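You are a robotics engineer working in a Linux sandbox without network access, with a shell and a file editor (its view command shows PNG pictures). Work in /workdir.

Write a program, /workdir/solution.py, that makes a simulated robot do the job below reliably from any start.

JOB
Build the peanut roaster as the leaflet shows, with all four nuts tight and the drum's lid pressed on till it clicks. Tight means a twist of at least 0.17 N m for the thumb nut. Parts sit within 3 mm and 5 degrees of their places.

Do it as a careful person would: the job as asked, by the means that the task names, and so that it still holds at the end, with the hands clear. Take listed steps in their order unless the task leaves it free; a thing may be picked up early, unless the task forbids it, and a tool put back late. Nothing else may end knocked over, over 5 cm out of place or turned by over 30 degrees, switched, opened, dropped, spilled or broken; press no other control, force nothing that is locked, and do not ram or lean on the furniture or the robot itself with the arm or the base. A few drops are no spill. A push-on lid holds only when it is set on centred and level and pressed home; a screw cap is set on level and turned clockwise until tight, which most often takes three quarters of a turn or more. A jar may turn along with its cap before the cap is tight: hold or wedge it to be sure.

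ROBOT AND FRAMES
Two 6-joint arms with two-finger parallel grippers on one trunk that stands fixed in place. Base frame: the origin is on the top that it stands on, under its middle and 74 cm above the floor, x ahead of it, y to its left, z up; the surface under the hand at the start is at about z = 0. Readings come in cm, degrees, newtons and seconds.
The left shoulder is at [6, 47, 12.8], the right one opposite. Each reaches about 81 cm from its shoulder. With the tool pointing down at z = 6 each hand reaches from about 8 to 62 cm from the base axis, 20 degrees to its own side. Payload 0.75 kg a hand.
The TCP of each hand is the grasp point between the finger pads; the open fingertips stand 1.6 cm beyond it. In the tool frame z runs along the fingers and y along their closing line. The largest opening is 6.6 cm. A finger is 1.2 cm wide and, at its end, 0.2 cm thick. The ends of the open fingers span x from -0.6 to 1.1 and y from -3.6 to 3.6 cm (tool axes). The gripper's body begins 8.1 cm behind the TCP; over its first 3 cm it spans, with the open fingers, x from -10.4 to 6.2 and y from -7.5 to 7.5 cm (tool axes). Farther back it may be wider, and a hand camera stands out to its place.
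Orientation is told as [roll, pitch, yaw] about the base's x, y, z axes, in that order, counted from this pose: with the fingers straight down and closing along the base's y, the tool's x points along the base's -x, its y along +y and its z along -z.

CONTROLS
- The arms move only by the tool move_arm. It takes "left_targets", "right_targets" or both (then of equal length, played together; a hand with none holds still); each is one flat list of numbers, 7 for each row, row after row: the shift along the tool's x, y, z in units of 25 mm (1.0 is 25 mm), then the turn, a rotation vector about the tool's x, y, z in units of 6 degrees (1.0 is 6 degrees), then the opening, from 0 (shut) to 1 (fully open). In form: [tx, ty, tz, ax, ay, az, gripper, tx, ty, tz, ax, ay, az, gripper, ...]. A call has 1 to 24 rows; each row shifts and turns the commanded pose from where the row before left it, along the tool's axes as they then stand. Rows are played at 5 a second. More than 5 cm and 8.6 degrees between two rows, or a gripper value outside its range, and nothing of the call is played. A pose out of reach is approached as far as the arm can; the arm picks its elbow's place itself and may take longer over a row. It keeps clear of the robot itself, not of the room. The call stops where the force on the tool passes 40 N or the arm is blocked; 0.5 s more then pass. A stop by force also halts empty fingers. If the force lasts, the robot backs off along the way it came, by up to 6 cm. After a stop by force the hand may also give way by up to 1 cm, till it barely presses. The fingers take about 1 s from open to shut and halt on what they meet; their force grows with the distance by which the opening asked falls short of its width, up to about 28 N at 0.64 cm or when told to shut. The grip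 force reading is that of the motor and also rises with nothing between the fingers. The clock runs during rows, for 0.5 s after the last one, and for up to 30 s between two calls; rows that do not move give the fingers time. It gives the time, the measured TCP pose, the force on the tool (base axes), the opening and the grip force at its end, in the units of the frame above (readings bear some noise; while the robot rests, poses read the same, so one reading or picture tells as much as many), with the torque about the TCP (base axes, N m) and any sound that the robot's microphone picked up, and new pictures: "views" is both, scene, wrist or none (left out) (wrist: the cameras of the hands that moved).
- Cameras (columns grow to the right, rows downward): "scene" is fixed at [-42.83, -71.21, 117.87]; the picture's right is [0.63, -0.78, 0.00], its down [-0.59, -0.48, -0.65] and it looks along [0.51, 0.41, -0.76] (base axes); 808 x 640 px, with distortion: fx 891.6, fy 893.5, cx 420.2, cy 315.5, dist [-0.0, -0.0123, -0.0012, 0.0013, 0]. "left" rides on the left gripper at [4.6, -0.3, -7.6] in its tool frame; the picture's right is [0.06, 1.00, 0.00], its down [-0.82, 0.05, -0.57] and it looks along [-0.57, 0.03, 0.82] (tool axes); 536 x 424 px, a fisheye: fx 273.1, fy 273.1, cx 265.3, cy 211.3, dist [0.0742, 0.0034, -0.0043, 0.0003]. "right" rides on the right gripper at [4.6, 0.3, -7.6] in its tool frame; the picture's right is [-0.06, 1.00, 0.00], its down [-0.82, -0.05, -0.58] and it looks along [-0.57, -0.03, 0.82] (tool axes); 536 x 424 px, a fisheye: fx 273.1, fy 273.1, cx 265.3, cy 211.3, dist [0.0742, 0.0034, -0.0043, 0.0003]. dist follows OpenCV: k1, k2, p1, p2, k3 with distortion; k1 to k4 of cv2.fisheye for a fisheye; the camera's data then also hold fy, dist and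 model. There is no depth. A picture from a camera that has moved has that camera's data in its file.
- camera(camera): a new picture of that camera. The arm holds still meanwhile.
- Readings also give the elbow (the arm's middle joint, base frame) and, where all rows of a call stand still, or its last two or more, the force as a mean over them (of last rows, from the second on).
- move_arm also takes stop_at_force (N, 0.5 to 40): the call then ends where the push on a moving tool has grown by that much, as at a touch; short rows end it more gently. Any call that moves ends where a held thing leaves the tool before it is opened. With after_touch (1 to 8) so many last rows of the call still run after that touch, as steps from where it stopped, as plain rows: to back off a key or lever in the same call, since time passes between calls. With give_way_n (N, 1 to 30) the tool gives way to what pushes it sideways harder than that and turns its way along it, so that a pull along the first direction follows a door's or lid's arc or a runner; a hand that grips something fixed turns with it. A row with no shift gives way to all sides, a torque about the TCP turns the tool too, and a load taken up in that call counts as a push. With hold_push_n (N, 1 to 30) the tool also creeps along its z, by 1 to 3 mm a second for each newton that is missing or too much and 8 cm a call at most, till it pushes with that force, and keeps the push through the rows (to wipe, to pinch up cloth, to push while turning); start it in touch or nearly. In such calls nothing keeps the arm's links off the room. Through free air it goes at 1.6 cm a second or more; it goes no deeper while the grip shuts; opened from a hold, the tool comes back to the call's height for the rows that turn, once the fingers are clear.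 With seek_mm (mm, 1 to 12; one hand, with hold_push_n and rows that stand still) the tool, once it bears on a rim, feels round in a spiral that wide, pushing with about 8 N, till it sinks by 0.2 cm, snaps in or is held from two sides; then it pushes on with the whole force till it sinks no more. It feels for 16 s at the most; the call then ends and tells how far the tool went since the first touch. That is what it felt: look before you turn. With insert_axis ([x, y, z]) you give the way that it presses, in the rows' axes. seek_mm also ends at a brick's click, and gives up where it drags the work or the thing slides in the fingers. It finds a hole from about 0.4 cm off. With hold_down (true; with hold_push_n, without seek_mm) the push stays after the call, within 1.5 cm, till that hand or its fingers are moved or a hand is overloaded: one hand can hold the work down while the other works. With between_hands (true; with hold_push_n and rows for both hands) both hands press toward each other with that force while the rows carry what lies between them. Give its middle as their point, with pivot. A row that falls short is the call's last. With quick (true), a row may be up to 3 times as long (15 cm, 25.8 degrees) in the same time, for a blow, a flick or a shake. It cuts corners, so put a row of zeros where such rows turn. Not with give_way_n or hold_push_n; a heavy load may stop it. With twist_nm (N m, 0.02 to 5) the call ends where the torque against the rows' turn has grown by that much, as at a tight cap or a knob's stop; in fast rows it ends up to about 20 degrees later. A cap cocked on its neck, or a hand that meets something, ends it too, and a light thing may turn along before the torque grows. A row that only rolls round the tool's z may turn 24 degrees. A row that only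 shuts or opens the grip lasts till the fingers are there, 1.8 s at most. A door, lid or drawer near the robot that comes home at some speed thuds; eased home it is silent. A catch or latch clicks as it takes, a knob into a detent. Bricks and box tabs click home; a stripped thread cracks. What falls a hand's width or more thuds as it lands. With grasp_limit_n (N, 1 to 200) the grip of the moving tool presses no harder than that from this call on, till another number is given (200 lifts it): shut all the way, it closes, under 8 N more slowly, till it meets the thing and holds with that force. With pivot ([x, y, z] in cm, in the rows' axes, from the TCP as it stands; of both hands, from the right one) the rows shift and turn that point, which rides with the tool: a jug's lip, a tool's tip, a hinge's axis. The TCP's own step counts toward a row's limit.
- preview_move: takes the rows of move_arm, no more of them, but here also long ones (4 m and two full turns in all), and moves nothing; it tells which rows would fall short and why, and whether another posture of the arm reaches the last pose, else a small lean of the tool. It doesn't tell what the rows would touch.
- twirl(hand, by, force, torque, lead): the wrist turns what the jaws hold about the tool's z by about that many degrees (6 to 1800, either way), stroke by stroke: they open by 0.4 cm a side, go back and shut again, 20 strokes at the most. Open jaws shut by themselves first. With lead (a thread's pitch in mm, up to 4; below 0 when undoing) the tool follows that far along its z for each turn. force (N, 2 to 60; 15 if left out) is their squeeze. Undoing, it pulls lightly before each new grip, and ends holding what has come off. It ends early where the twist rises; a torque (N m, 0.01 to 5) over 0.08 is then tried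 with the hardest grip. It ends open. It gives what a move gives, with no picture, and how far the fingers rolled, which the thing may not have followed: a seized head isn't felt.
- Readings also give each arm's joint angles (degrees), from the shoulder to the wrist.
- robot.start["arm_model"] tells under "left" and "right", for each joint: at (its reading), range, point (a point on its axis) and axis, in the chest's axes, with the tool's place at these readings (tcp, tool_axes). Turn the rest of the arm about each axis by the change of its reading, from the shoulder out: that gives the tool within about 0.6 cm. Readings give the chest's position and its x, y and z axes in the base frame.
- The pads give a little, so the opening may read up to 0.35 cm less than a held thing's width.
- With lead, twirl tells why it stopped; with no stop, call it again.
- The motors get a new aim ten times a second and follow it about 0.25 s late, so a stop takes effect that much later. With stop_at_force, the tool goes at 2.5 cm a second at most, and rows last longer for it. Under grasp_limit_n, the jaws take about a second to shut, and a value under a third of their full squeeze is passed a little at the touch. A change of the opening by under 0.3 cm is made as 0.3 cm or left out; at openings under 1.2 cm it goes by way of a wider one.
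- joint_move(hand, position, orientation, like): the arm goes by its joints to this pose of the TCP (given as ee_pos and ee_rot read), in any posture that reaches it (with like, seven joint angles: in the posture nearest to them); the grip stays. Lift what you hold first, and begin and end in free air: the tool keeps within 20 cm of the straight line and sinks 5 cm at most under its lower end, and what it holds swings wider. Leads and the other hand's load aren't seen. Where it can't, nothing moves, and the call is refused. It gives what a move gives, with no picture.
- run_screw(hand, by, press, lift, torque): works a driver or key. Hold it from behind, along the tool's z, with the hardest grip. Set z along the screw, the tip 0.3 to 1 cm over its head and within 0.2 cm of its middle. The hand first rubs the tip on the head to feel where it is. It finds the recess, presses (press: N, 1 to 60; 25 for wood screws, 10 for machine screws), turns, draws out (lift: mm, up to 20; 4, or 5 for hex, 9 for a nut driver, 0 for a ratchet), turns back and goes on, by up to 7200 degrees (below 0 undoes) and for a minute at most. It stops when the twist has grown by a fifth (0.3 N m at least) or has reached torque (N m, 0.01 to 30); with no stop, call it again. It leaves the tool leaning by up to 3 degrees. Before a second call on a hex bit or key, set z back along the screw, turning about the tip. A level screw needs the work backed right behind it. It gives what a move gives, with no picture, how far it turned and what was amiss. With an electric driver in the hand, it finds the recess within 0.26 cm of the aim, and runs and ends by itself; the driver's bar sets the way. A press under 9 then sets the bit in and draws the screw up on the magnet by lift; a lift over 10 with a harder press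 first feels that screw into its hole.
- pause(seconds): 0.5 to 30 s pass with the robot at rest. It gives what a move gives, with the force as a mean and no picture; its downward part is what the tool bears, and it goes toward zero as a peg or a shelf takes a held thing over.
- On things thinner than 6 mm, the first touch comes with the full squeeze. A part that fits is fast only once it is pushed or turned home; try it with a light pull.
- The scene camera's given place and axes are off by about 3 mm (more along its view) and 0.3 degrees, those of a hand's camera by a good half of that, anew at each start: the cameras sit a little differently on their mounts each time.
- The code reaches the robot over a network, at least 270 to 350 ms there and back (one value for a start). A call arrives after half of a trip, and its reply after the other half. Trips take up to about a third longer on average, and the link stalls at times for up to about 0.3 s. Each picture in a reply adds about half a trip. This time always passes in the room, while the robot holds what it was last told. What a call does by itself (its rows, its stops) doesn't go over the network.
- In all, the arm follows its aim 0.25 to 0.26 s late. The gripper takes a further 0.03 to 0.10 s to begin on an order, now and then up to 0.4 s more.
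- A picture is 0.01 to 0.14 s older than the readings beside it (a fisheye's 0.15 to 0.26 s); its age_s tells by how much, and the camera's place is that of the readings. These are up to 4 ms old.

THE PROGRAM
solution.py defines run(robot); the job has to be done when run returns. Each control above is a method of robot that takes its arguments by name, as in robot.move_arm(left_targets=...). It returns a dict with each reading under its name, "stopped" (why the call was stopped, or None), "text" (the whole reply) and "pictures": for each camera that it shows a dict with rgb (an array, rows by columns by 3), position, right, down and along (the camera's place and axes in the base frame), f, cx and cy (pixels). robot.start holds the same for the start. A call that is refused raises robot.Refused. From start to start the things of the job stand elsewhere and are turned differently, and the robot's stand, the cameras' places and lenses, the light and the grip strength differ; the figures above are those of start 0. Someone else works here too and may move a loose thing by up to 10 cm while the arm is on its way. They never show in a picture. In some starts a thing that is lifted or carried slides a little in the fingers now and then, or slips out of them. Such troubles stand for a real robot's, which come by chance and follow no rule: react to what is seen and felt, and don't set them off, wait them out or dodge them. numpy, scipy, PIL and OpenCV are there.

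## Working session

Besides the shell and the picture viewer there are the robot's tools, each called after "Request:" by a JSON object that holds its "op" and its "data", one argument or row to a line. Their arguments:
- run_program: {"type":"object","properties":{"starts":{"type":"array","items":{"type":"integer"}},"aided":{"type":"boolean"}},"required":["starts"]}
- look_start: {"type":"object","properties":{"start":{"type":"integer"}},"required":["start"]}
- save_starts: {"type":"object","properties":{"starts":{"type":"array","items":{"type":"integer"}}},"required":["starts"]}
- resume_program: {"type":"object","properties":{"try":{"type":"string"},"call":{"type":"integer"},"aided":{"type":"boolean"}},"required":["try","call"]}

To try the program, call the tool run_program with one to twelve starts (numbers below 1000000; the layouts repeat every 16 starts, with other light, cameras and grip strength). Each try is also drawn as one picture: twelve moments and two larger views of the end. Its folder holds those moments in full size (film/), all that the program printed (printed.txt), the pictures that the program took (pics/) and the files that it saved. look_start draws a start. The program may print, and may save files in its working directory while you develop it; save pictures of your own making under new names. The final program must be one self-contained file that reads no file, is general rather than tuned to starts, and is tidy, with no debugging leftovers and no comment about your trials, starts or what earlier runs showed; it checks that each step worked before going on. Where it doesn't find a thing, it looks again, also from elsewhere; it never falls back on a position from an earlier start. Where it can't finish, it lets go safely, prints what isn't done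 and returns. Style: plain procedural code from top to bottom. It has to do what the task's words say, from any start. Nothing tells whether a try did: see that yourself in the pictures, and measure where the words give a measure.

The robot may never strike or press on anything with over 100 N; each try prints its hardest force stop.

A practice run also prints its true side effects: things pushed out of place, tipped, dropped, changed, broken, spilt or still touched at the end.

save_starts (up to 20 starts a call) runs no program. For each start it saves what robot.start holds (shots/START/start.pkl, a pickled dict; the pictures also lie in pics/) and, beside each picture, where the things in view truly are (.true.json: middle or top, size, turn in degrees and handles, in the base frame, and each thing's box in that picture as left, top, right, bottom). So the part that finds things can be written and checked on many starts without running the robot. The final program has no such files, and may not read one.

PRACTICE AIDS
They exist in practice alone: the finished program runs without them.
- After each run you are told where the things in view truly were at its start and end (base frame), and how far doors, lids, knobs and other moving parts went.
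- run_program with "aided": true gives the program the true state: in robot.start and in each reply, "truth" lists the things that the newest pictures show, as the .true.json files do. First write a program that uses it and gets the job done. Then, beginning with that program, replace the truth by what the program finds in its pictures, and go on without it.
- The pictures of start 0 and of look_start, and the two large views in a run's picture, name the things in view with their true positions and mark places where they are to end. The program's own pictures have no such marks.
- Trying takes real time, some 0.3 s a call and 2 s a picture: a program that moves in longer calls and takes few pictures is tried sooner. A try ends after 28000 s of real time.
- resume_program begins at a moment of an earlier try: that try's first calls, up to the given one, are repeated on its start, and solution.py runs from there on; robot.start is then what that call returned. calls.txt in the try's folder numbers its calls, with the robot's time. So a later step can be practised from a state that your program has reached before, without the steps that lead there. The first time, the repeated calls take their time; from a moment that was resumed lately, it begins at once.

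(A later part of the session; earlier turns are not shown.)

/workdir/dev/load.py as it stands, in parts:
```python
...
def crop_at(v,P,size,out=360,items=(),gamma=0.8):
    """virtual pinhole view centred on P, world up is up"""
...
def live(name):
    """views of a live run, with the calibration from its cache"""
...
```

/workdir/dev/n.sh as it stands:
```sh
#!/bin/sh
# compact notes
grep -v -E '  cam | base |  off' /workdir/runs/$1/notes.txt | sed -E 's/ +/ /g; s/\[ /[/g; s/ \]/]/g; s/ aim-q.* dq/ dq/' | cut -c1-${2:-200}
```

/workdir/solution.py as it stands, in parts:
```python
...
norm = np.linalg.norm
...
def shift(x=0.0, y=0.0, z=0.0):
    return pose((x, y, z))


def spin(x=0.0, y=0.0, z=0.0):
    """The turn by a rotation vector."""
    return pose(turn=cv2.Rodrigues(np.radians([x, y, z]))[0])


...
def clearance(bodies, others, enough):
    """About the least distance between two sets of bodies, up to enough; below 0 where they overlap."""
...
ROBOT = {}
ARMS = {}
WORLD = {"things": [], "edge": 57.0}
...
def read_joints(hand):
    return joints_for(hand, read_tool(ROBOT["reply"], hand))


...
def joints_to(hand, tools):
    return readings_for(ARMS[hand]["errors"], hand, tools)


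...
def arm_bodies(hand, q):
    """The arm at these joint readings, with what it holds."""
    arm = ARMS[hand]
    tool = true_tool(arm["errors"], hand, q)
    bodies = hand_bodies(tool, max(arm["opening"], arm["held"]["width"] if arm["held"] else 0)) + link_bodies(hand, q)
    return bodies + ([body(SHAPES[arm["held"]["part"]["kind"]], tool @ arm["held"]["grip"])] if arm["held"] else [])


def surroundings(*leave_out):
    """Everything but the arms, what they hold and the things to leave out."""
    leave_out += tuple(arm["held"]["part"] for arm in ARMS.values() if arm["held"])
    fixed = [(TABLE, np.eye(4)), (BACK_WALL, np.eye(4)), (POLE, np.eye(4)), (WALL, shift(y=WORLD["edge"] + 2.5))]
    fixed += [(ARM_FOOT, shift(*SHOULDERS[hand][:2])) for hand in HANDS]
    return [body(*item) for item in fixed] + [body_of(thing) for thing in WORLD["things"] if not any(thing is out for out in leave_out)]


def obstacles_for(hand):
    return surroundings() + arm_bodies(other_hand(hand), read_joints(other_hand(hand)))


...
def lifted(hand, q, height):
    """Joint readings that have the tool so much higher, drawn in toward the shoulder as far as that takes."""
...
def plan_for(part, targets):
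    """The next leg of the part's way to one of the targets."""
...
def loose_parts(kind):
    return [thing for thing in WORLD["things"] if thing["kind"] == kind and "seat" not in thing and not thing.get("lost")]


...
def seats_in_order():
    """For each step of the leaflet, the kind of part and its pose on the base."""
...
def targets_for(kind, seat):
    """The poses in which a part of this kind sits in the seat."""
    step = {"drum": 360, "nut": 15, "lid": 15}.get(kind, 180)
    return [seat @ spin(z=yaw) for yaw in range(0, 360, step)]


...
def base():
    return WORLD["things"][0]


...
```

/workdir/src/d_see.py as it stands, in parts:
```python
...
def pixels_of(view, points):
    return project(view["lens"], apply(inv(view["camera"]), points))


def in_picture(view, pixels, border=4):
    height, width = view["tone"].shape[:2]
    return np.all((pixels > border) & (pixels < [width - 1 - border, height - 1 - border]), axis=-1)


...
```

```bash
cd /workdir && cat dev/load.py dev/plan.py dev/calls.py; ls -la cache | head -50
```

```text
exec(open('/workdir/dev/off.py').read())
exec(open('/workdir/src/e_move.py').read());exec(open('/workdir/src/g_find.py').read())
def load_run(name):
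    """-> log, list of (call number, camera, picture, reply before)"""
    d=f'/workdir/runs/{name}'
    L=pickle.load(open(d+'/log.pkl','rb'))
    files={c:sorted(glob.glob(f'{d}/pics/*_{c}.png'),key=lambda f:int(os.path.basename(f).split('_')[0])) for c in ('left','right','scene')}
    def rgb(n,c):
        f=files[c].pop(0)
        return cv2.imread(f)[:,:,::-1].copy()
    for c,p in L['start']['pictures'].items(): p['rgb']=rgb(0,c)
    out=[];last=L['start']
    for i,(nm,kw,r) in enumerate(L['calls']):
        if 'time' in r: last=r
        for c,p in (r.get('pictures') or {}).items():
            p['rgb']=rgb(i+1,c);out.append((i+1,c,p,last,r))
    return L,out
class Fake:
    def __init__(s,start): s.start=start
def survey_views(name):
    L,P=load_run(name);connect(Fake(L['start']));V=[]
    for n,c,p,last,r in P:
        ROBOT['reply']=last;V.append(dict(view_from(None if c=='scene' else c,p),n=n,truth=r.get('truth')))
    return L,V
DEBUG=True
def truth_pose(t):
    return t
KINDS={'roaster base':'base','ash pan':'pan','grate bar':'bar','long side panel':'long','short end panel':'short','red bridge':'bridge','brass bearing':'bearing','roasting drum':'drum','thumb nut':'nut'}
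def truth_pose(t):
    k=KINDS[t['name']];yaw=t['yaw']+(90 if k in('bridge','bearing') else 0)
    return k,pose(t['centre'])@spin(z=yaw)@shift(*-SHAPES[k]['middle'])
def calibrated(st):
    L,V=survey_views(f'007_start{st}');B,A,C=pickle.load(open(f'/tmp/cal/{st}.pkl','rb'))
    for h in HANDS: ARMS[h]['mount'],ARMS[h]['errors']=A[h]
    V[-1]['camera']=C
    for v in V: aim_view(v)
    return B,V
def ortho(V,z,x,y,k=8,frame=np.eye(4),best=None):
    Y,X=np.meshgrid(np.arange(y[1],y[0],-1/k),np.arange(x[1],x[0],-1/k));P=apply(frame,np.stack([X,Y,0*Y+z],-1));ims=[];ws=[]
    for v in V:
        if not v['hand']: continue
        px=pixels_of(v,P).astype(np.float32);m=np.zeros((424,536),np.uint8)
        for s,f in v['robot']: m|=silhouette(v,s,f)
        m=cv2.dilate(m,np.ones((9,9),np.uint8))
        ok=in_picture(v,px,8)&(cv2.remap(m,px,None,cv2.INTER_NEAREST)==0)
        im=cv2.remap(v['lens']['rgb'],px,None,cv2.INTER_CUBIC).astype(np.float32)
        d=v['camera'][:3,3]-P;w=(d[...,2]/norm(d,axis=-1)**2)**6*ok
        ims.append(im);ws.append(w)
    ims=np.array(ims);ws=np.array(ws)
    return ((ims*ws[...,None]).sum(0)/(ws.sum(0)[...,None]+1e-30)).astype(np.uint8)
def grid(im,x,y,k,step=5):
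    im=np.ascontiguousarray(im)
    for a in range(int(np.ceil(x[0]/step))*step,int(x[1]),step):
        r=int((x[1]-a)*k);cv2.line(im,(0,r),(8,r),(255,255,0));cv2.putText(im,str(a),(10,r+4),0,0.35,(255,255,0))
    for a in range(int(np.ceil(y[0]/step))*step,int(y[1]),step):
        c=int((y[1]-a)*k);cv2.line(im,(c,0),(c,8),(255,255,0));cv2.putText(im,str(a),(c-8,20),0,0.35,(255,255,0))
    return im
def crop_at(v,P,size,out=360,items=(),gamma=0.8):
    """virtual pinhole view centred on P, world up is up"""
    eye=v['camera'][:3,3];f=unit(P-eye);r=unit(np.cross(f,UP));d=np.cross(f,r);dist=norm(P-eye)
    a=(np.arange(out)-out/2+.5)*size/out;U,W=np.meshgrid(a,a)
    px=pixels_of(v,P+U[...,None]*r+W[...,None]*d).astype(np.float32)
    im=cv2.remap((255*(v['lens']['rgb']/255.)**gamma).astype(np.uint8),px,None,cv2.INTER_CUBIC)
    for s,T,col in items:
        X=apply(T,s['points'][visible_edges(v,s,T)])-eye
        for p in np.c_[X@r,X@d]/(X@f)[:,None]*dist*out/size+out/2-.5: cv2.circle(im,(int(p[0]*16),int(p[1]*16)),12,col,-1,cv2.LINE_AA,4)
    return im
def seeing(V,P,n=4):
    c=[v for v in V if v['hand'] and in_picture(v,pixels_of(v,P[None]),30)[0] and unhidden(v,P[None],[])[0]]
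    return sorted(c,key=lambda v:norm(v['camera'][:3,3]-P))[:n]
COL={'rack':(0,255,0),'cradle':(0,255,0),'leaflet':(0,255,0),'base':(0,255,0),'long':(255,255,0),'short':(0,255,255),'bar':(255,0,255),'drum':(255,0,0)}
def show(V,W,P,size,n=3,out=360):
    P=np.array(P,float);it=[(SHAPES[t['kind']],t['pose'],COL.get(t['kind'],(255,255,255))) for t in W if norm(t['pose'][:3,3]-P)<size]
    return [crop_at(v,P,size,out,it) for v in seeing(V,P,n)]
def world(st): return pickle.load(open(f'/tmp/cal/w{st}.pkl','rb'))
def live(name):
    """views of a live run, with the calibration from its cache"""
    import hashlib
    L,P=load_run(name);connect(Fake(L['start']));s=L['start']
    key=hashlib.md5(repr([list(s["pictures"][c]["position"]) for c in ("scene","left","right")]+[s["pictures"]["scene"]["f"]]).encode()).hexdigest()[:10]
    w,arms,hues=pickle.load(open('/workdir/cache/%s.pkl'%key,'rb'));WORLD.update(w);TABLE_HUES.update(hues)
    for h in HANDS: ARMS[h].update(arms[h])
    V={}
    for n,c,p,last,r in P:
        ROBOT['reply']=last;V[n]=dict(view_from(None if c=='scene' else c,p),n=n,truth=r.get('truth'))
    return L,V
def tipcrop(V,n,hand,size=7,out=420,items=()):
    v=V[n];T=true_tool(ARMS[hand]['errors'],hand,v['postures'][hand][0]);im=crop_at(v,apply(T,[0.2,0,1]),size,out,items)
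    cv2.putText(im,str(n),(5,20),0,0.6,(255,255,0),2);return im
exec(open('/workdir/dev/load.py').read())
for f in('f_survey','g_find','h_plan'): exec(open(f'/workdir/src/{f}.py').read())
def desc(p,frame):
    if p['cost']==np.inf: return 'NONE'
    h=p['hand'];t=frame@p['grasp']['frame'];s='%s c%.1f w%.1f o%.1f lean%.0f'%(h[0],p['cost'],p['grasp']['width'],p['opening'] or 0,angle_between(t[:3,2],-UP))
    if 'meeting' in p: return s+' HANDOVER'
    t=p['target']@p['grasp']['frame'];return s+'>%.0f'%angle_between(t[:3,2],-UP)+('' if p['final'] else ' STOP%s'%p['target'][:2,3])
for st in map(int,sys.argv[1:]):
    B,V=calibrated(st);W=world(st);WORLD['things']=W;WORLD['edge']=57.5 if st in(0,3,11) else 62.5;out=[]
    for kind,seat in seats_in_order():
        T=targets_for(kind,B@seat);t0=time.time()
        part,p=easiest(kind,T);s=kind+': ';part=part or loose_parts(kind)[0]
        for leg in range(4):
            p=plan_for(part,T) if leg else p;s+=desc(p,part['pose'])+'; '
            for h in HANDS: ARMS[h]['held']=None
            if p['cost']==np.inf or p.get('final'): break
            if 'meeting' in p: part['pose']=p['meeting'];ARMS[other_hand(p['hand'])]['held']=dict(p['taken'],part=part,grip=inv(p['taken']['frame']))
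            else: part['pose']=p['target']
        part['pose']=T[0];part['seat']=seat
        if time.time()-t0>6: s+='%.0fs'%(time.time()-t0)
        out.append(s)
    print(st,'\n  '.join(out) if os.environ.get('V') else ' | '.join(o for o in out if 'NONE' in o or o[-1]=='s' or o.count(';')>2 or 'HAND' in o or 'drum' in o),flush=True)
import pickle,sys,numpy as np,re
np.set_printoptions(suppress=True,linewidth=220,precision=2)
L=pickle.load(open(f'/workdir/runs/{sys.argv[1]}/log.pkl','rb'));a,b=int(sys.argv[2]),int(sys.argv[3]);key=sys.argv[4] if len(sys.argv)>4 else None
for i,(n,kw,r) in enumerate(L['calls']):
    if a<=i+1<=b:
        hs=[h for h in('left','right') if h+'_targets' in kw or kw.get('hand')==h]
        extra=[l for l in r.get('text','').split('\n') if not re.match(r'(left|right)_|time|chest|(left|right) joints allow',l)]
        print(i+1,n,r.get('time'),{k:(v if 'targets' not in k else len(v)//7) for k,v in kw.items() if k!='views'},extra if n!='camera' else '',r.get('refused',''))
        for h in hs:
            if h+'_ee_pos' in r: print('    ',h,r[h+'_ee_pos'],r[h+'_ee_rot'],'F',r[h+'_ft_force'],'T',r[h+'_ft_torque'],'w',r[h+'_grip_width'],r[h+'_finger_force'],r[h+'_joint angles'])
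        if key and n!='camera':
            for t in r.get('truth') or []:
                if key in t['name']: print('      ',{k:v for k,v in t.items() if k not in('size','box')})
total 432
drwxr-xr-x  2 agent agent  4096 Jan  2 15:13 .
drwxr-xr-x 11 agent agent  4096 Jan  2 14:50 ..
-rw-r--r--  1 agent agent 14860 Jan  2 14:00 93927d0bf3.pkl
-rw-r--r--  1 agent agent 14860 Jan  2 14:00 a92f91ab59.pkl
-rw-r--r--  1 agent agent 14860 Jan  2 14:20 de8c1e3441.pkl
-rw-r--r--  1 agent agent 14860 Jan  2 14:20 e8d63d6c41.pkl
-rw-r--r--  1 agent agent 17307 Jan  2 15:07 st_1b147cdcd00c.pkl
-rw-r--r--  1 agent agent 17637 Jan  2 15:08 st_2659d65df6ed.pkl
-rw-r--r--  1 agent agent 18393 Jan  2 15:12 st_2ad8cdab2221.pkl
-rw-r--r--  1 agent agent 17637 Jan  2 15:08 st_320901b2745f.pkl
-rw-r--r--  1 agent agent 17307 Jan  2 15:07 st_3acd3668136c.pkl
-rw-r--r--  1 agent agent 18400 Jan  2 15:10 st_3c37c6c53a75.pkl
-rw-r--r--  1 agent agent 17307 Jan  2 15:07 st_4ff947b387e5.pkl
-rw-r--r--  1 agent agent 18564 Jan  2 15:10 st_5c2e06846f2c.pkl
-rw-r--r--  1 agent agent 18392 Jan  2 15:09 st_5f7fe5dee73f.pkl
-rw-r--r--  1 agent agent 17307 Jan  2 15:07 st_610dce5907b6.pkl
-rw-r--r--  1 agent agent 19248 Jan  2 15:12 st_7b4abcbe8cf9.pkl
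-rw-r--r--  1 agent agent 18238 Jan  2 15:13 st_8b8f361e3978.pkl
-rw-r--r--  1 agent agent 18401 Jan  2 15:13 st_9aa0f61e2ee9.pkl
-rw-r--r--  1 agent agent 18234 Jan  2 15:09 st_a43f8dc6bf22.pkl
-rw-r--r--  1 agent agent 17637 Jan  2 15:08 st_a600caf798be.pkl
-rw-r--r--  1 agent agent 18230 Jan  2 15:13 st_b6dfd3d20690.pkl
-rw-r--r--  1 agent agent 18867 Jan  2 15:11 st_c2804892c036.pkl
-rw-r--r--  1 agent agent 17645 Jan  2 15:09 st_e5af0e413c27.pkl
```

View /workdir/runs/016_start4/film.png

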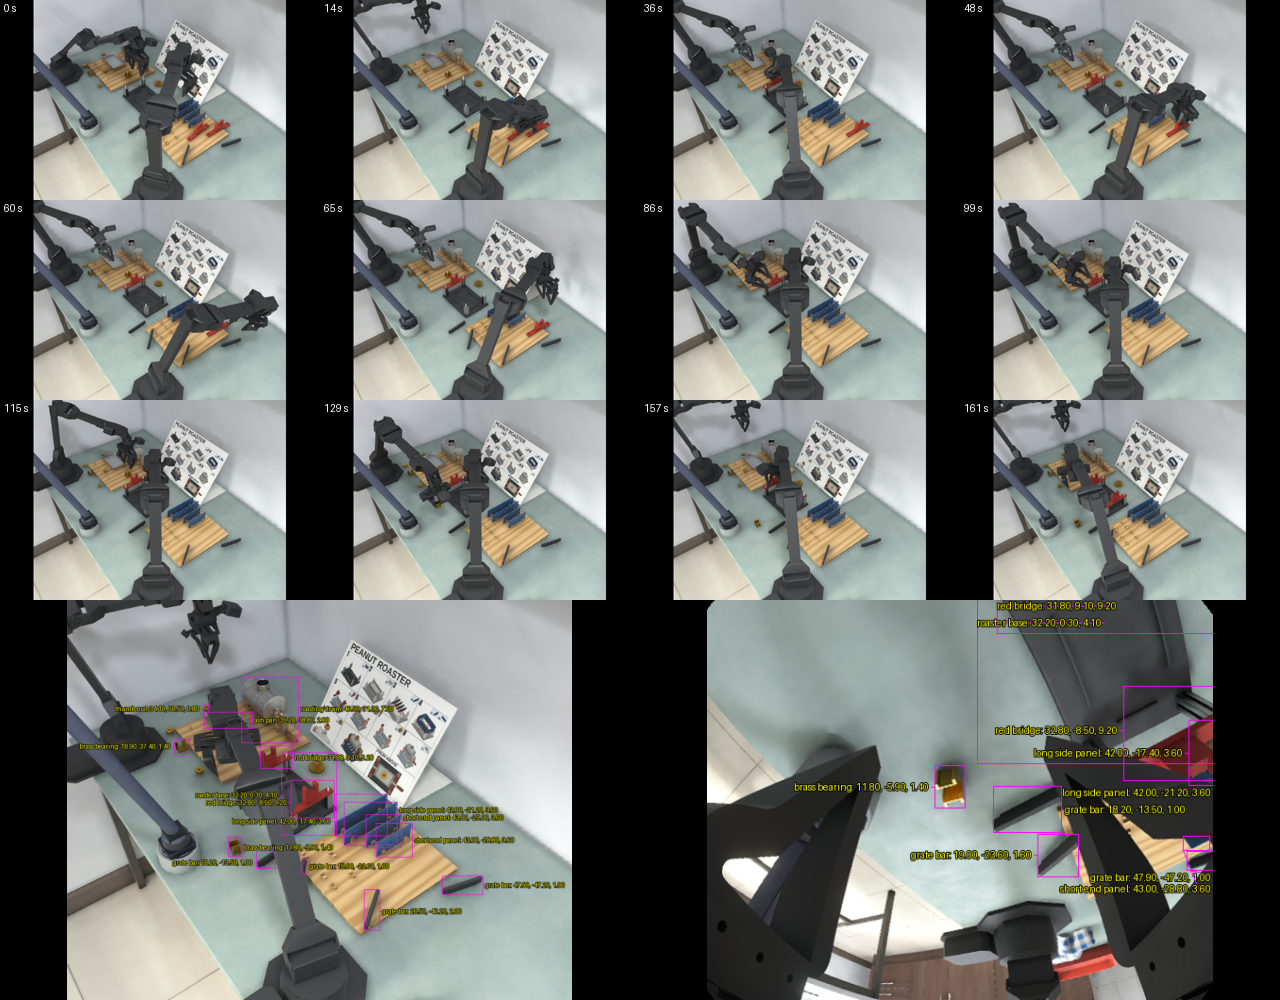

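```bash
cd /workdir && cat > /tmp/r4.py <<'EOF'
import sys,pickle,glob,numpy as np
G={};exec(compile(open('/workdir/runs/016_start4/solution.py').read(),'solution.py','exec'),G);globals().update({k:v for k,v in G.items() if k[:2]!='__'})
np.set_printoptions(suppress=True,linewidth=220,precision=2)
L=pickle.load(open('/workdir/runs/016_start4/log.pkl','rb'))
S=[pickle.load(open(f,'rb')) for f in glob.glob('/workdir/cache/st_*.pkl')]
w,arms,hues,lens,tag=max([s for s in S if s[0].get('key','')[:3]=='939'],key=lambda s:s[0].get('time',0))
WORLD.update(w);ARMS.update(arms)
last=[r for n,k,r in L['calls'] if 'time' in r][-1];ROBOT['reply']=last
p=min(loose_parts('bearing'),key=lambda t:norm(t['pose'][:3,3]-[35,22,1]))
t=[t for t in L['calls'][-1][2]['truth'] if 'bearing' in t['name']];print(t)
p['pose']=shift(11.79,-5.86,0)@spin(z=t[0]['yaw']+90)
print(read_joints('right'),read_joints('left'))
kind,seat=seats_in_order()[15]
pl=plan_for(p,targets_for(kind,base()['pose']@seat));tool=p['pose']@pl['grasp']['frame'];h=pl['hand']
low=joints_to(h,tool);print(h,low,tool)
ARMS[h]['opening']=6.6
for hh in(0,6.5,9,12,15):
    q=lifted(h,low,hh) if hh else low
    print(hh,q,clearance(arm_bodies(h,q),surroundings(),3),[round(clearance([b],surroundings(),3),1) for b in arm_bodies(h,q)])
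print('start',clearance(arm_bodies(h,read_joints(h)),obstacles_for(h),3))
EOF
python /tmp/r4.py
```

```text
[{'name': 'brass bearing', 'centre': [18.9, 37.4, 1.4], 'size': [2.2, 3.2, 2.8], 'yaw': 88.0, 'tilt': 0, 'foot_top_z': [0.0, 2.8]}, {'name': 'brass bearing', 'centre': [11.8, -5.9, 1.4], 'size': [2.2, 3.2, 2.8], 'yaw': 169.0, 'tilt': 0, 'foot_top_z': [0.0, 2.8]}]
[  77.13   39.2    43.61   -1.21  100.24 -164.  ] [ -8.99 -14.92 104.36  -0.81  89.98   1.41]
right [ 82.63  22.37 101.66  -2.16  55.64  86.55] [[-1.    0.03  0.   12.14]
 [ 0.03  1.    0.   -5.87]
 [ 0.    0.   -1.    1.75]
 [ 0.    0.    0.    1.  ]]
0 [ 82.63  22.37 101.66  -2.16  55.64  86.55] 0.2500000000000051 [np.float64(0.3), np.float64(0.3), np.float64(1.6), 3, np.float64(2.8)]
6.5 [82.65 16.58 96.71 -2.18 66.38 86.6 ] 1.5519093650403182 [3, 3, np.float64(1.6), 3, np.float64(2.9)]
9 [82.65 14.9  94.1  -2.18 70.67 86.62] 1.551909365040327 [3, 3, np.float64(1.6), 3, np.float64(2.9)]
12 [82.66 13.33 90.41 -2.19 75.93 86.64] 1.551909365040327 [3, 3, np.float64(1.6), 3, np.float64(2.9)]
15 [82.67 12.25 86.1  -2.19 81.32 86.67] 1.5519093650403226 [3, 3, np.float64(1.6), 3, np.float64(3.0)]
start 3
```

```bash
cd /workdir && for s in 0 1; do grep -E '\] (s(1[89]|2[0-9]|3[0-9])|t[0-9]+) |STOP|NUT|reach nut' runs/016_start$s/notes.txt | sed -E 's/ +/ /g; s/\[ /[/g; s/ \]/]/g' | cut -c1-220; echo; done; python dev/calls.py 016_start0 104 106
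```

```text
[52 90s] reach nut [-0.04 0.03 -0.04 -0.62 -0.14 -0.15] [0.9, -0.3, 2.5]
[75 129s] reach nut [-0.12 0.08 -0.01 -0.19 -0.08 -0.27] [-0.2, -0.3, 2.5]
[96 202s] s18 [0.01 -0.04 0.66] lead [0.18 -0.79 0.27 -0.6 0.05 0.65] Tz -0.01 w 2.19 7.70 [(7.1, 114.0)] [([31.5, -2.0], -90.0)]
[97 206s] s19 [0.03 -0.02 0.66] lead [0.18 -0.73 0.16 -0.6 0.09 0.45] Tz 0.01 w 2.19 8.10 [(7.1, 24.0)] [([31.5, -2.0], -90.0)]
[98 210s] s20 [0.04 -0.01 0.64] lead [0.19 -0.69 0.13 -0.6 0.08 0.56] Tz 0.04 w 2.19 7.40 [(7.1, -66.0)] [([31.5, -2.0], -90.0)]
[99 213s] s21 [0.04 -0.01 0.65] lead [0.19 -0.69 0.12 -0.6 0.1 0.56] Tz 0.02 w 2.19 8.20 [(7.0, -156.0)] [([31.5, -2.0], -90.0)]
[100 217s] s22 [0.02 -0.03 0.66] lead [0.19 -0.61 -0.04 -0.63 0.38 0.57] Tz 0.04 w 2.19 7.60 [(7.0, 114.0)] [([31.5, -2.0], -90.0)]
[101 221s] s23 [0.02 -0.03 0.53] lead [0.19 -0.7 0.37 -0.61 -0.14 1.26] Tz 0.20 w 2.19 8.40 [(7.0, 26.0)] [([31.5, -2.0], -90.0)]
[102 221s] STOPPED move_arm stopped in row 10 (left hand): the held thing left the tool; the commanded pose is now the measured one
[102 225s] s24 [0.18 0.27 0.65] lead [0. 0. 0. 0. 0. 0.] Tz 0.01 w 2.13 4.10 [(7.0, 18.0)] [([31.7, -2.1], -91.0)]
[105 230s] t0 [0.31 -0.08 0.49] lead [0.27 0.08 0.18 0.23 0.47 0.22] Tz 0.04 w 2.16 27.70 [(7.0, 57.0)] [([31.6, -1.9], -90.0)]
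[106 231s] t1 [0.32 -0.06 0.49] lead [0.28 0.04 0.26 0.19 0.31 0.04] Tz 0.02 w 2.16 28.20 [(7.0, 54.0)] [([31.6, -1.9], -90.0)]
[107 232s] t2 [0.33 -0.05 0.49] lead [0.26 0.06 0.22 0.24 0.31 0.21] Tz 0.01 w 2.16 27.90 [(7.0, 51.0)] [([31.6, -1.9], -90.0)]
[108 233s] t3 [0.35 -0.03 0.5] lead [0.29 0.11 0.12 0.18 0.35 0.45] Tz 0.01 w 2.16 27.70 [(7.0, 49.0)] [([31.6, -1.9], -90.0)]
[109 234s] t4 [0.36 -0.03 0.51] lead [0.32 0.12 0.07 0.13 0.38 -0.] Tz 0.03 w 2.16 27.70 [(7.0, 45.0)] [([31.6, -1.9], -90.0)]
[110 236s] t5 [0.36 -0.01 0.51] lead [0.33 0.16 0.01 0.07 0.41 0.32] Tz 0.00 w 2.16 28.10 [(7.0, 43.0)] [([31.6, -1.9], -90.0)]
[111 236s] t6 [0.37 -0. 0.51] lead [0.32 0.19 -0.03 0.12 0.42 0.39] Tz 0.06 w 2.16 27.80 [(7.0, 40.0)] [([31.6, -1.9], -90.0)]
[112 238s] t7 [0.38 0.02 0.51] lead [0.3 0.15 0.02 0.14 0.29 0.37] Tz 0.09 w 2.16 28.00 [(7.0, 37.0)] [([31.6, -1.9], -90.0)]
[113 239s] t8 [0.39 0.02 0.49] lead [0.3 0.17 0.04 0.18 0.25 0.66] Tz 0.08 w 2.16 28.20 [(7.0, 35.0)] [([31.6, -1.9], -90.0)]
[114 240s] t9 [0.4 0.04 0.49] lead [0.33 0.16 0.05 0.09 0.17 0.61] Tz 0.06 w 2.13 28.20 [(7.0, 32.0)] [([31.6, -1.9], -90.0)]
[115 241s] t10 [0.4 0.05 0.5] lead [0.32 0.18 -0. 0.13 0.2 0.89] Tz 0.10 w 2.13 28.30 [(7.0, 30.0)] [([31.6, -1.9], -90.0)]
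[116 242s] t11 [0.42 0.06 0.49] lead [0.29 0.13 0.08 0.21 0.02 0.64] Tz 0.10 w 2.13 28.00 [(7.0, 28.0)] [([31.6, -1.9], -90.0)]
[120 245s] NUT HEIGHT 7.02

[75 125s] reach nut [-0.08 -0.07 -0.08 -0.17 -0.44 0.19] [0.4, 0.1, 1.8]
[97 161s] reach nut [-0.1 -0.17 -0.12 0.13 0.85 0.07] [0.3, -0.7, 2.4]
[118 234s] s18 [-0.01 -0.03 0.46] lead [-0.11 0.35 -0.36 0.12 0.36 0.5] Tz -0.02 w 2.20 5.10 [] [([30.6, 2.9], -89.0)]
[119 237s] s19 [0.02 -0. 0.47] lead [-0.11 0.36 -0.4 0.14 0.29 0.49] Tz 0.03 w 2.20 4.50 [] [([30.6, 2.9], -89.0)]
[120 241s] s20 [0.01 -0.01 0.46] lead [-0.07 0.33 -0.32 0.03 0.22 0.07] Tz -0.02 w 2.20 4.80 [] [([30.6, 2.9], -89.0)]
[121 245s] s21 [0. -0.02 0.46] lead [-0.07 0.3 -0.28 0.03 0.21 0.37] Tz 0.02 w 2.20 4.60 [] [([30.6, 2.9], -89.0)]
[122 248s] s22 [0.02 -0.01 0.47] lead [-0.11 0.35 -0.37 0.14 0.27 0.3] Tz 0.00 w 2.20 5.00 [] [([30.6, 2.9], -89.0)]
[123 252s] s23 [0.01 -0.02 0.46] lead [-0.11 0.32 -0.31 0.14 0.23 0.1] Tz 0.03 w 2.20 5.00 [] [([30.6, 2.9], -89.0)]
[124 256s] s24 [0.14 0.05 0.52] lead [-0.02 0.35 -0.47 0.08 0.07 0.51] Tz 0.11 w 2.27 8.80 [] [([30.7, 2.9], -89.0)]
[125 260s] s25 [0.16 0.06 0.51] lead [-0.02 0.33 -0.43 0.1 -0.05 0.81] Tz 0.10 w 2.24 7.30 [] [([30.7, 2.9], -89.0)]
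[126 264s] s26 [0.23 0.17 0.63] lead [-0.07 0.33 -0.67 0.17 -0.08 2.03] Tz 0.33 w 2.20 7.80 [] [([30.8, 2.9], -89.0)]
[127 264s] STOPPED move_arm stopped in row 10 (left hand): the held thing left the tool; the commanded pose is now the measured one
[127 268s] s27 [0.57 0.21 0.63] lead [0. 0. 0. 0. 0. 0.] Tz -0.01 w 1.89 0.50 [] [([30.9, 2.8], -90.0)]
[129 269s] STOPPED move_arm stopped in row 6 (left hand): the arm was blocked (hand on something outside); the commanded pose is now the measured one
[130 272s] t0 [0.84 -0.29 0.58] lead [-0.03 -0.05 0.11 0.02 -0.16 3.27] Tz 0.02 w 2.20 23.90 [] [([30.4, 2.7], -87.0)]
[131 274s] t1 [0.89 -0.28 0.58] lead [0.04 -0.04 0.1 -0.04 -0.24 3.56] Tz 0.05 w 2.17 23.90 [] [([30.4, 2.7], -87.0)]
[132 275s] t2 [0.96 -0.27 0.56] lead [0.05 0.02 0.05 0.1 -0.32 3.42] Tz 0.03 w 2.13 24.00 [] [([30.4, 2.7], -87.0)]
[133 276s] t3 [0.97 -0.25 0.56] lead [0.08 0.01 0.06 0.03 -0.42 3.57] Tz 0.07 w 2.13 24.20 [] [([30.4, 2.7], -87.0)]
[134 277s] t4 [1. -0.24 0.55] lead [0.08 0.07 -0.02 0.06 -0.39 3.77] Tz 0.12 w 2.13 24.10 [] [([30.4, 2.7], -87.0)]
[135 278s] t5 [1.03 -0.29 0.57] lead [0.17 -0.05 0.13 -0.01 -0.51 4.08] Tz 0.15 w 2.13 23.90 [] [([30.4, 2.7], -87.0)]
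[136 279s] t6 [1.07 -0.29 0.57] lead [0.15 -0.01 0.07 0.13 -0.5 4.12] Tz 0.13 w 2.13 23.90 [] [([30.4, 2.7], -87.0)]
[137 280s] t7 [1.07 -0.27 0.57] lead [0.14 -0.05 0.13 0.15 -0.64 4.] Tz 0.16 w 2.13 24.10 [] [([30.4, 2.7], -87.0)]
[138 281s] t8 [1.06 -0.24 0.58] lead [0.12 -0.01 0.04 0.1 -0.58 4.7] Tz 0.19 w 2.13 24.20 [] [([30.4, 2.7], -87.0)]
[139 282s] t9 [1.02 -0.21 0.58] lead [0.09 -0.03 0.07 0.03 -0.61 4.19] Tz 0.19 w 2.13 23.50 [] [([30.4, 2.7], -87.0)]
[140 283s] t10 [1. -0.19 0.58] lead [0.03 -0.03 0.09 0.08 -0.63 4.52] Tz 0.17 w 2.13 24.60 [] [([30.4, 2.7], -87.0)]
[141 284s] t11 [1. -0.18 0.59] lead [0.01 -0.06 0.1 0.12 -0.67 4.39] Tz 0.17 w 2.13 24.40 [] [([30.4, 2.7], -87.0)]
[145 287s] NUT HEIGHT 6.99

104 move_arm 228.9 {'left_targets': 6} [] 
     left [36.77, 6.11, 8.65] [-1.0, 0.4, 45.8] F [3.8, -4.7, -0.7] T [-0.2, -0.01, -0.22] w 2.16 28.0 [52.9, 33.3, 0.0, 68.2, 0.3, 77.5, 98.6]
105 move_arm 229.9 {'left_targets': 1} [] 
     left [36.77, 6.11, 8.65] [-1.0, 0.4, 44.6] F [1.1, -2.5, 0.2] T [-0.27, -0.25, 0.04] w 2.16 27.7 [52.9, 33.3, 0.0, 68.2, 0.3, 77.5, 97.5]
106 move_arm 231.1 {'left_targets': 1} [] 
     left [36.76, 6.13, 8.65] [-0.9, 0.3, 41.4] F [0.7, -2.4, -0.2] T [-0.2, -0.24, 0.02] w 2.16 28.2 [52.9, 33.3, 0.0, 68.2, 0.3, 77.5, 94.2]
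```

```bash
cd /workdir && dev/n.sh 016_start2 200 | awk '/CHECKPOINT \(.done., .drum/{f=1} f' | head -40; python dev/calls.py 016_start2 134 150 drum | cut -c1-230
```

```text
[121 210s] CHECKPOINT ('done', 'drum')
[121 210s] PICK lid left [19.06 18.11 0.6] 0.82 final
[124 217s] look lid merit 0.92 0.64 moved [0.02 0.03 -0. 0.33 0.91 0.55]
[127 221s] look lid merit 0.79 0.53 moved [0. -0.01 0.02 0. 0.06 0.02]
[127 221s] reach lid [-0.06 0.02 -0.1 -0.14 -0.18 0.4] [-0.2, -0.4, 1.7]
[128 223s] shut lid 1.42 22.70
[131 231s] q [-63.16 15.64 73.96 5.98 69.09 -0.04]
[133 231s] held lid 0.59 870 grip change [0.06 -0.02 0.02 -0.05 -0.11 0.]
[134 234s] near [-0.01 -0.04 1.64 -0.44 -0.05 -0.09] [0.14 0.29 0.77 -0.16 -0.56 0.15]
[135 236s] slide None 0.30 -> [0.03 -0.07 0.19 1.1 0.35 -0.08] F [0.1, 1.9, -0.5] dq [0.03 1.39 0.37 -0.03 -0.16 0.05] 
[136 238s] CHECKPOINT ('lid', 'left', array([[0.96, -0.26, 0.02, 30.66],
 [0.26, 0.96, 0. , 2.89],
 [-0.02, 0. , 1. , 16.45],
 [0. , 0. , 0. , 1.]]))
[137 239s] press 0 [0.1 -0.07 0.13 -0.16 -0.38 0.09] [4.1, -7.1, 0.5] []
[138 240s] press 0.50 [0.05 -0.13 0.11 -0.59 -0.28 0.07] [3.4, -6.0, 3.7] []
[139 242s] press 1 [0.16 -0.26 0.07 -1.56 -0.57 0.14] [0.5, 0.7, 10.7] []
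[140 244s] press 1.50 [0.22 -0.33 0.08 -2.07 -0.58 0.26] [1.1, 0.6, 15.5] []
[141 245s] press 2 [0.41 -0.42 0.02 -2.58 -0.68 0.32] [1.4, 1.0, 18.8] []
[142 246s] press 2.50 [0.37 -0.43 -0.05 -3.07 -0.6 0.73] [-0.4, 4.3, 22.4] []
[143 247s] press 3 [0.36 -0.47 -0.05 -3.57 -0.7 0.69] [-1.2, 3.2, 26.5] []
[148 252s] RESULT lid 0.19 0.13 821 [0.04 -0.02 -0.06 0.67 1.16 -0.04]
[148 252s] TROUBLE the lid does not sit right
[203 358s] TROUBLE the lid is nowhere to be seen
[257 463s] TROUBLE the lid is nowhere to be seen
[311 568s] TROUBLE the lid is nowhere to be seen
[365 674s] TROUBLE the lid is nowhere to be seen
[419 780s] TROUBLE the lid is nowhere to be seen
[473 886s] TROUBLE the lid is nowhere to be seen
[527 992s] TROUBLE the lid is nowhere to be seen
[581 1098s] TROUBLE the lid is nowhere to be seen
[635 1203s] TROUBLE the lid is nowhere to be seen
134 move_arm 234.3 {'left_targets': 7} [] 
     left [31.15, 2.4, 21.08] [5.5, -20.7, -65.2] F [1.6, -0.9, 2.3] T [0.04, 0.04, 0.0] w 1.42 21.8 [62.3, 16.1, 0.0, 74.5, -4.8, 68.5, -1.0]
       {'name': 'roasting drum', 'centre': [31.0, -0.1, 11.1], 'yaw': -89.0, 'tilt': 0, 'foot_top_z': [4.9, 17.3]}
135 move_arm 236.3 {'left_targets': 6} [] 
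     left [31.21, 2.31, 19.62] [5.4, -19.1, -65.2] F [0.1, 1.9, -0.5] T [0.02, 0.0, 0.0] w 1.43 22.1 [62.3, 17.5, 0.0, 74.8, -4.8, 68.4, -1.0]
       {'name': 'roasting drum', 'centre': [31.0, -0.1, 11.1], 'yaw': -89.0, 'tilt': 1, 'foot_top_z': [4.8, 17.4]}
136 pause 237.6 {'seconds': 0.5} [] 
       {'name': 'roasting drum', 'centre': [31.0, -0.1, 11.1], 'yaw': -89.0, 'tilt': 1, 'foot_top_z': [4.9, 17.3]}
137 move_arm 239.2 {'left_targets': 4} [] 
     left [31.2, 2.36, 19.58] [5.9, -20.5, -65.4] F [4.1, -7.1, 0.5] T [0.05, 0.09, 0.02] w 1.43 21.8 [62.4, 16.5, 0.0, 76.7, -5.2, 66.2, -0.8]
       {'name': 'roasting drum', 'centre': [31.0, -0.1, 11.1], 'yaw': -89.0, 'tilt': 2, 'foot_top_z': [4.8, 17.4]}
138 move_arm 240.4 {'left_targets': 2} [] 
     left [31.16, 2.32, 19.56] [5.7, -20.9, -65.4] F [3.4, -6.0, 3.7] T [0.15, 0.06, 0.01] w 1.43 21.8 [62.4, 16.3, 0.0, 77.2, -5.1, 65.5, -0.8]
       {'name': 'roasting drum', 'centre': [31.0, -0.1, 11.1], 'yaw': -89.0, 'tilt': 1, 'foot_top_z': [4.8, 17.4]}
139 move_arm 242.4 {'left_targets': 6} [] 
     left [31.25, 2.26, 19.52] [5.8, -21.9, -65.5] F [0.5, 0.7, 10.7] T [0.03, 0.13, -0.02] w 1.43 22.2 [62.4, 15.8, 0.0, 78.2, -5.1, 64.0, -0.7]
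       {'name': 'roasting drum', 'centre': [31.0, -0.1, 11.1], 'yaw': -89.0, 'tilt': 2, 'foot_top_z': [4.8, 17.4]}
140 move_arm 243.6 {'left_targets': 2} [] 
     left [31.3, 2.23, 19.53] [5.7, -22.4, -65.4] F [1.1, 0.6, 15.5] T [0.17, 0.18, 0.04] w 1.43 22.5 [62.3, 15.6, 0.0, 78.6, -5.0, 63.3, -0.7]
       {'name': 'roasting drum', 'centre': [31.0, -0.1, 11.1], 'yaw': -89.0, 'tilt': 2, 'foot_top_z': [4.7, 17.5]}
141 move_arm 244.8 {'left_targets': 2} [] 
     left [31.49, 2.21, 19.46] [5.7, -22.9, -65.4] F [1.4, 1.0, 18.8] T [0.13, 0.26, 0.01] w 1.43 21.6 [62.1, 15.6, 0.0, 78.9, -5.0, 62.5, -0.8]
       {'name': 'roasting drum', 'centre': [31.0, -0.1, 11.1], 'yaw': -89.0, 'tilt': 4, 'foot_top_z': [4.6, 17.6]}
142 move_arm 246.0 {'left_targets': 2} ['heard: snap'] 
     left [31.43, 2.21, 19.39] [5.5, -23.4, -65.0] F [-0.4, 4.3, 22.4] T [-0.03, 0.44, -0.02] w 1.43 21.7 [62.1, 15.2, 0.0, 79.7, -4.9, 61.6, -0.4]
       {'name': 'roasting drum', 'centre': [31.0, -0.2, 11.1], 'yaw': -89.0, 'tilt': 3, 'foot_top_z': [4.6, 17.5]}
143 move_arm 247.2 {'left_targets': 2} [] 
     left [31.41, 2.19, 19.39] [5.5, -23.9, -65.1] F [-1.2, 3.2, 26.5] T [0.24, 0.48, -0.04] w 1.43 21.6 [62.1, 14.9, 0.0, 80.2, -4.9, 60.9, -0.4]
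       {'name': 'roasting drum', 'centre': [31.0, -0.2, 11.1], 'yaw': -89.0, 'tilt': 3, 'foot_top_z': [4.6, 17.5]}
144 move_arm 248.6 {'left_targets': 3} [] 
     left [31.41, 2.17, 19.4] [5.4, -24.0, -65.1] F [-0.9, 1.2, 6.4] T [0.1, 0.26, -0.07] w 1.43 22.5 [62.1, 14.9, 0.0, 80.3, -4.8, 60.7, -0.4]
       {'name': 'roasting drum', 'centre': [31.0, -0.2, 11.1], 'yaw': -89.0, 'tilt': 3, 'foot_top_z': [4.7, 17.5]}
145 move_arm 249.8 {'left_targets': 1} [] 
     left [31.49, 2.15, 19.46] [5.6, -24.2, -65.1] F [1.7, -1.0, 2.3] T [0.0, 0.02, 0.02] w 2.82 0.0 [62.1, 14.9, 0.0, 80.3, -5.0, 60.5, -0.3]
       {'name': 'roasting drum', 'centre': [31.0, -0.2, 11.1], 'yaw': -89.0, 'tilt': 1, 'foot_top_z': [4.8, 17.4]}
146 move_arm 251.9 {'left_targets': 6} [] 
     left [31.51, 2.14, 26.46] [5.8, -25.4, -64.4] F [-1.7, 5.5, -2.9] T [-0.07, -0.03, -0.03] w 2.83 0.0 [62.3, 14.5, 0.0, 67.8, -5.2, 72.3, -0.3]
       {'name': 'roasting drum', 'centre': [31.0, -0.2, 11.1], 'yaw': -89.0, 'tilt': 9, 'foot_top_z': [4.3, 17.9]}
147 camera None {'camera': 'left'}  
148 camera None {'camera': 'right'}  
149 move_arm 254.8 {'left_targets': 3} [] 
     left [27.46, 8.95, 21.73] [5.7, -5.3, -67.5] F [3.4, -5.7, 1.3] T [-0.09, -0.02, 0.0] w 6.6 0.0 [63.0, 11.2, 0.0, 78.0, -5.3, 85.1, -4.1]
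       {'name': 'roasting drum', 'centre': [31.0, -0.2, 11.1], 'yaw': -89.0, 'tilt': 12, 'foot_top_z': [4.1, 18.0]}
150 camera None {'camera': 'left'}  
```

```bash
cd /workdir && python - <<'EOF'
import pickle
L=pickle.load(open('runs/016_start2/log.pkl','rb'))
out=[]
for i,(n,kw,r) in enumerate(L['calls']):
    if 'time' in r:
        for t in r.get('truth') or []:
            if 'drum' in t['name'] and (i<170 or i%40==0) and i>100: out.append((i+1,r['time'],t['tilt'],t['foot_top_z']))
for o in out: print(o)
EOF
tail -30 runs/016_start2/printed.txt | cut -c1-300; dev/n.sh 016_start2 200 | awk '/PICK drum/{f=1} f' | head -22
```

```text
(102, 174.0, 0, [1.4, 13.8])
(103, 176.0, 0, [1.4, 13.8])
(105, 178.6, 1, [1.3, 13.9])
(106, 180.4, 1, [7.1, 20.1])
(107, 184.2, 1, [7.1, 20.1])
(108, 188.4, 1, [7.2, 20.1])
(109, 192.0, 1, [10.2, 23.0])
(110, 193.8, 1, [7.6, 20.3])
(113, 197.2, 1, [6.9, 19.5])
(114, 201.0, 1, [5.5, 18.4])
(115, 202.2, 1, [4.9, 17.5])
(116, 203.6, 1, [4.8, 17.4])
(117, 204.8, 0, [4.9, 17.3])
(118, 206.7, 0, [4.9, 17.3])
(121, 209.6, 0, [4.9, 17.3])
(122, 215.4, 0, [4.9, 17.3])
(123, 216.8, 0, [4.9, 17.3])
(125, 219.0, 0, [4.9, 17.3])
(126, 220.6, 0, [4.9, 17.3])
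(128, 222.7, 0, [4.9, 17.3])
(129, 224.5, 0, [4.9, 17.3])
(130, 229.0, 0, [4.9, 17.3])
(131, 230.6, 0, [4.9, 17.3])
(134, 234.3, 0, [4.9, 17.3])
(135, 236.3, 1, [4.8, 17.4])
(136, 237.6, 1, [4.9, 17.3])
(137, 239.2, 2, [4.8, 17.4])
(138, 240.4, 1, [4.8, 17.4])
(139, 242.4, 2, [4.8, 17.4])
(140, 243.6, 2, [4.7, 17.5])
(141, 244.8, 4, [4.6, 17.6])
(142, 246.0, 3, [4.6, 17.5])
(143, 247.2, 3, [4.6, 17.5])
(144, 248.6, 3, [4.7, 17.5])
(145, 249.8, 1, [4.8, 17.4])
(146, 251.9, 9, [4.3, 17.9])
(149, 254.8, 12, [4.1, 18.0])
(151, 258.3, 12, [4.1, 18.0])
(153, 262.2, 12, [4.1, 18.0])
(154, 265.9, 12, [4.1, 18.0])
(157, 273.0, 12, [4.1, 18.0])
(159, 275.7, 12, [4.1, 18.0])
(161, 278.0, 12, [4.1, 18.0])
(163, 281.7, 12, [4.1, 18.0])
(165, 287.6, 12, [4.1, 18.0])
(167, 293.3, 12, [4.1, 18.0])
(169, 297.3, 12, [4.1, 18.0])
(281, 515.0, 12, [4.1, 18.0])
(321, 592.8, 12, [4.1, 18.0])
(441, 829.2, 12, [4.1, 18.0])
(481, 907.0, 12, [4.1, 18.0])
(601, 1143.0, 12, [4.1, 18.0])
e8d63d6c41 bas0.00 lea0.80 rac0.66 cra0.66 lon0.73 lon0.73 sho0.68 sho0.72 dru0.72 pan0.90 bri0.92 bri0.95 lid0.89 bea0.86 bea0.75 nut0.83 nut0.88 nut0.82 nut0.88 bar0.99 bar0.99 bar0.93 bar0.93
Traceback (most recent call last):
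  File "solution.py", line 2256, in run
    real_run(Logged(robot))
    ~~~~~~~~^^^^^^^^^^^^^^^
  File "solution.py", line 2220, in run
    part = mount(kind, seat)
  File "solution.py", line 2156, in mount
    raise Trouble("no %s could be fitted" % kind)
<run_path>.Trouble: no lid could be fitted

real 1280 cpu 62
[99 169s] PICK drum left [46.21 34.85 7.88] 1.16 final
[101 172s] look drum merit 0.88 0.63 moved [0.03 0.03 -0.11 0.24 -0.33 0.03]
[104 176s] look drum merit 0.83 0.61 moved [-0.01 0.02 0.03 -0.41 0.16 0.12]
[104 176s] reach drum [0.09 -0.21 -0.11 0.58 -0.29 0.1] [0.2, -0.7, 2.2]
[105 179s] shut drum 3.98 22.10
[110 194s] q [-66.1 28.42 55.16 14.55 91.18 -62.5]
[112 194s] held drum 0.59 3777 grip change [-0.07 0.03 0.02 -0.37 -1.08 0.14]
[113 197s] near [0.05 0.03 2.19 0.18 0.06 0.09] [0.19 -2.36 1.1 -0.11 -0.81 -0.15]
[114 201s] slide None 1.15 -> [0.01 0.05 1.02 -0.28 0.94 0.07] F [0.7, -0.4, -1.5] dq [0.06 0.87 0.76 -0.05 -0.64 -0.01] ([5.5, 18.4], 1, -89.0)
[115 202s] home [0.04 0.05 0.15 0.37 -0.47 0.03] [3.1, -9.2, 1.3] ([4.9, 17.5], 1, -89.0)
[116 204s] home [0.06 0.03 0.1 0.57 -0.56 0.04] [1.6, -4.0, 1.2] ([4.8, 17.4], 1, -89.0)
[120 207s] RESULT drum 0.58 0.78 3370 [0.01 -0.02 0.15 -0.38 -0.1 -0.25]
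[121 210s] CHECKPOINT ('done', 'drum')
[121 210s] PICK lid left [19.06 18.11 0.6] 0.82 final
[124 217s] look lid merit 0.92 0.64 moved [0.02 0.03 -0. 0.33 0.91 0.55]
[127 221s] look lid merit 0.79 0.53 moved [0. -0.01 0.02 0. 0.06 0.02]
[127 221s] reach lid [-0.06 0.02 -0.1 -0.14 -0.18 0.4] [-0.2, -0.4, 1.7]
[128 223s] shut lid 1.42 22.70
[131 231s] q [-63.16 15.64 73.96 5.98 69.09 -0.04]
[133 231s] held lid 0.59 870 grip change [0.06 -0.02 0.02 -0.05 -0.11 0.]
[134 234s] near [-0.01 -0.04 1.64 -0.44 -0.05 -0.09] [0.14 0.29 0.77 -0.16 -0.56 0.15]
[135 236s] slide None 0.30 -> [0.03 -0.07 0.19 1.1 0.35 -0.08] F [0.1, 1.9, -0.5] dq [0.03 1.39 0.37 -0.03 -0.16 0.05] 
```

```bash
cd /workdir && grep -E "RESULT (bear|drum)" runs/016_start2/notes.txt; python - <<'EOF'
import pickle
L=pickle.load(open('runs/016_start2/log.pkl','rb'))
for i in (120,135,144,145,148,160):
    r=L['calls'][i][2]
    print(i+1,[(t['name'][:8],t['centre'],t.get('size'),t['foot_top_z'],t['yaw']) for t in r.get('truth') or [] if any(k in t['name'] for k in('bearing','drum','base'))])
EOF
cat > /tmp/v.py <<'EOF'
exec(open('/workdir/dev/load.py').read())
L,V=live('016_start2')
ims=[]
for n in (96,97,111,112,118,119):
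    if n in V:
        v=V[n]
        for y in (11.7,-5.9):
            P=np.array([30.7,y,11.3])
            if in_picture(v,pixels_of(v,P[None]),10)[0]: 
                im=crop_at(v,P,6,300);cv2.putText(im,'%d %.0f'%(n,norm(v['camera'][:3,3]-P)),(5,20),0,0.6,(255,255,0),2);ims.append(im)
print(sorted(V)[:60])
ims=ims[:8]+[ims[0]*0]*(8-len(ims[:8]))
cv2.imwrite('/workdir/viz/a.png',np.vstack([np.hstack(ims[:4]),np.hstack(ims[4:])])[:,:,::-1])
EOF
python /tmp/v.py
```

```text
[70 123s] RESULT bearing 0.65 0.97 934 [ 0.    0.04 -0.01 -0.34 -0.9  -0.25]
[98 166s] RESULT bearing 0.61 0.97 850 [-0.06 -0.04  0.01 -0.15  0.94 -0.23]
[120 207s] RESULT drum 0.58 0.78 3370 [ 0.01 -0.02  0.15 -0.38 -0.1  -0.25]
121 [('roaster ', [30.8, 3.0, 4.1], [21.0, 15.0, 8.2], [0.0, 8.2], -89.0), ('brass be', [30.9, 11.9, 11.4], [2.2, 3.2, 2.8], [10.0, 12.8], 90.0), ('brass be', [31.0, -5.8, 11.4], [2.2, 3.2, 2.8], [10.0, 12.8], -89.0), ('roasting', [31.0, -0.1, 11.1], [27.4, 8.6, 12.4], [4.9, 17.3], -89.0)]
136 [('roaster ', [30.8, 3.0, 4.1], [21.0, 15.0, 8.2], [0.0, 8.2], -89.0), ('brass be', [30.9, 11.9, 11.4], [2.2, 3.2, 2.8], [10.0, 12.8], 90.0), ('brass be', [31.0, -5.8, 11.4], [2.2, 3.2, 2.8], [10.0, 12.8], -89.0), ('roasting', [31.0, -0.1, 11.1], [27.4, 8.6, 12.4], [4.9, 17.3], -89.0)]
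145 [('roaster ', [30.9, 3.0, 4.1], [21.0, 15.0, 8.2], [0.0, 8.2], -89.0), ('brass be', [30.9, 11.8, 11.4], [2.2, 3.2, 2.8], [10.0, 12.8], 91.0), ('brass be', [31.0, -5.8, 11.4], [2.2, 3.2, 2.8], [10.0, 12.8], -89.0), ('roasting', [31.0, -0.2, 11.1], [27.4, 8.6, 12.4], [4.8, 17.4], -89.0)]
146 [('roaster ', [30.9, 3.0, 4.1], [21.0, 15.0, 8.2], [0.0, 8.2], -89.0), ('brass be', [30.9, 11.8, 11.4], [2.2, 3.2, 2.8], [10.0, 12.8], 91.0), ('brass be', [31.0, -5.8, 11.4], [2.2, 3.2, 2.8], [10.0, 12.8], -89.0), ('roasting', [31.0, -0.2, 11.1], [27.4, 8.6, 12.4], [4.3, 17.9], -89.0)]
149 [('roaster ', [30.9, 3.0, 4.1], [21.0, 15.0, 8.2], [0.0, 8.2], -89.0), ('brass be', [30.9, 11.8, 11.4], [2.2, 3.2, 2.8], [10.0, 12.8], 91.0), ('brass be', [31.0, -5.8, 11.4], [2.2, 3.2, 2.8], [10.0, 12.8], -89.0), ('roasting', [31.0, -0.2, 11.1], [27.4, 8.6, 12.4], [4.1, 18.0], -89.0)]
161 [('roaster ', [30.9, 3.0, 4.1], [21.0, 15.0, 8.2], [0.0, 8.2], -89.0), ('brass be', [30.9, 11.8, 11.4], [2.2, 3.2, 2.8], [10.0, 12.8], 91.0), ('brass be', [31.0, -5.8, 11.4], [2.2, 3.2, 2.8], [10.0, 12.8], -89.0), ('roasting', [31.0, -0.2, 11.1], [27.4, 8.6, 12.4], [4.1, 18.0], -89.0)]
[3, 6, 12, 13, 16, 17, 22, 23, 27, 30, 37, 38, 41, 42, 46, 47, 50, 53, 60, 61, 69, 70, 74, 77, 80, 83, 89, 90, 97, 98, 101, 104, 111, 112, 119, 120, 124, 127, 132, 133, 147, 148, 150, 152, 155, 156, 158, 160, 162, 164, 166, 168, 170, 172, 174, 176, 178, 181, 183, 185]
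```

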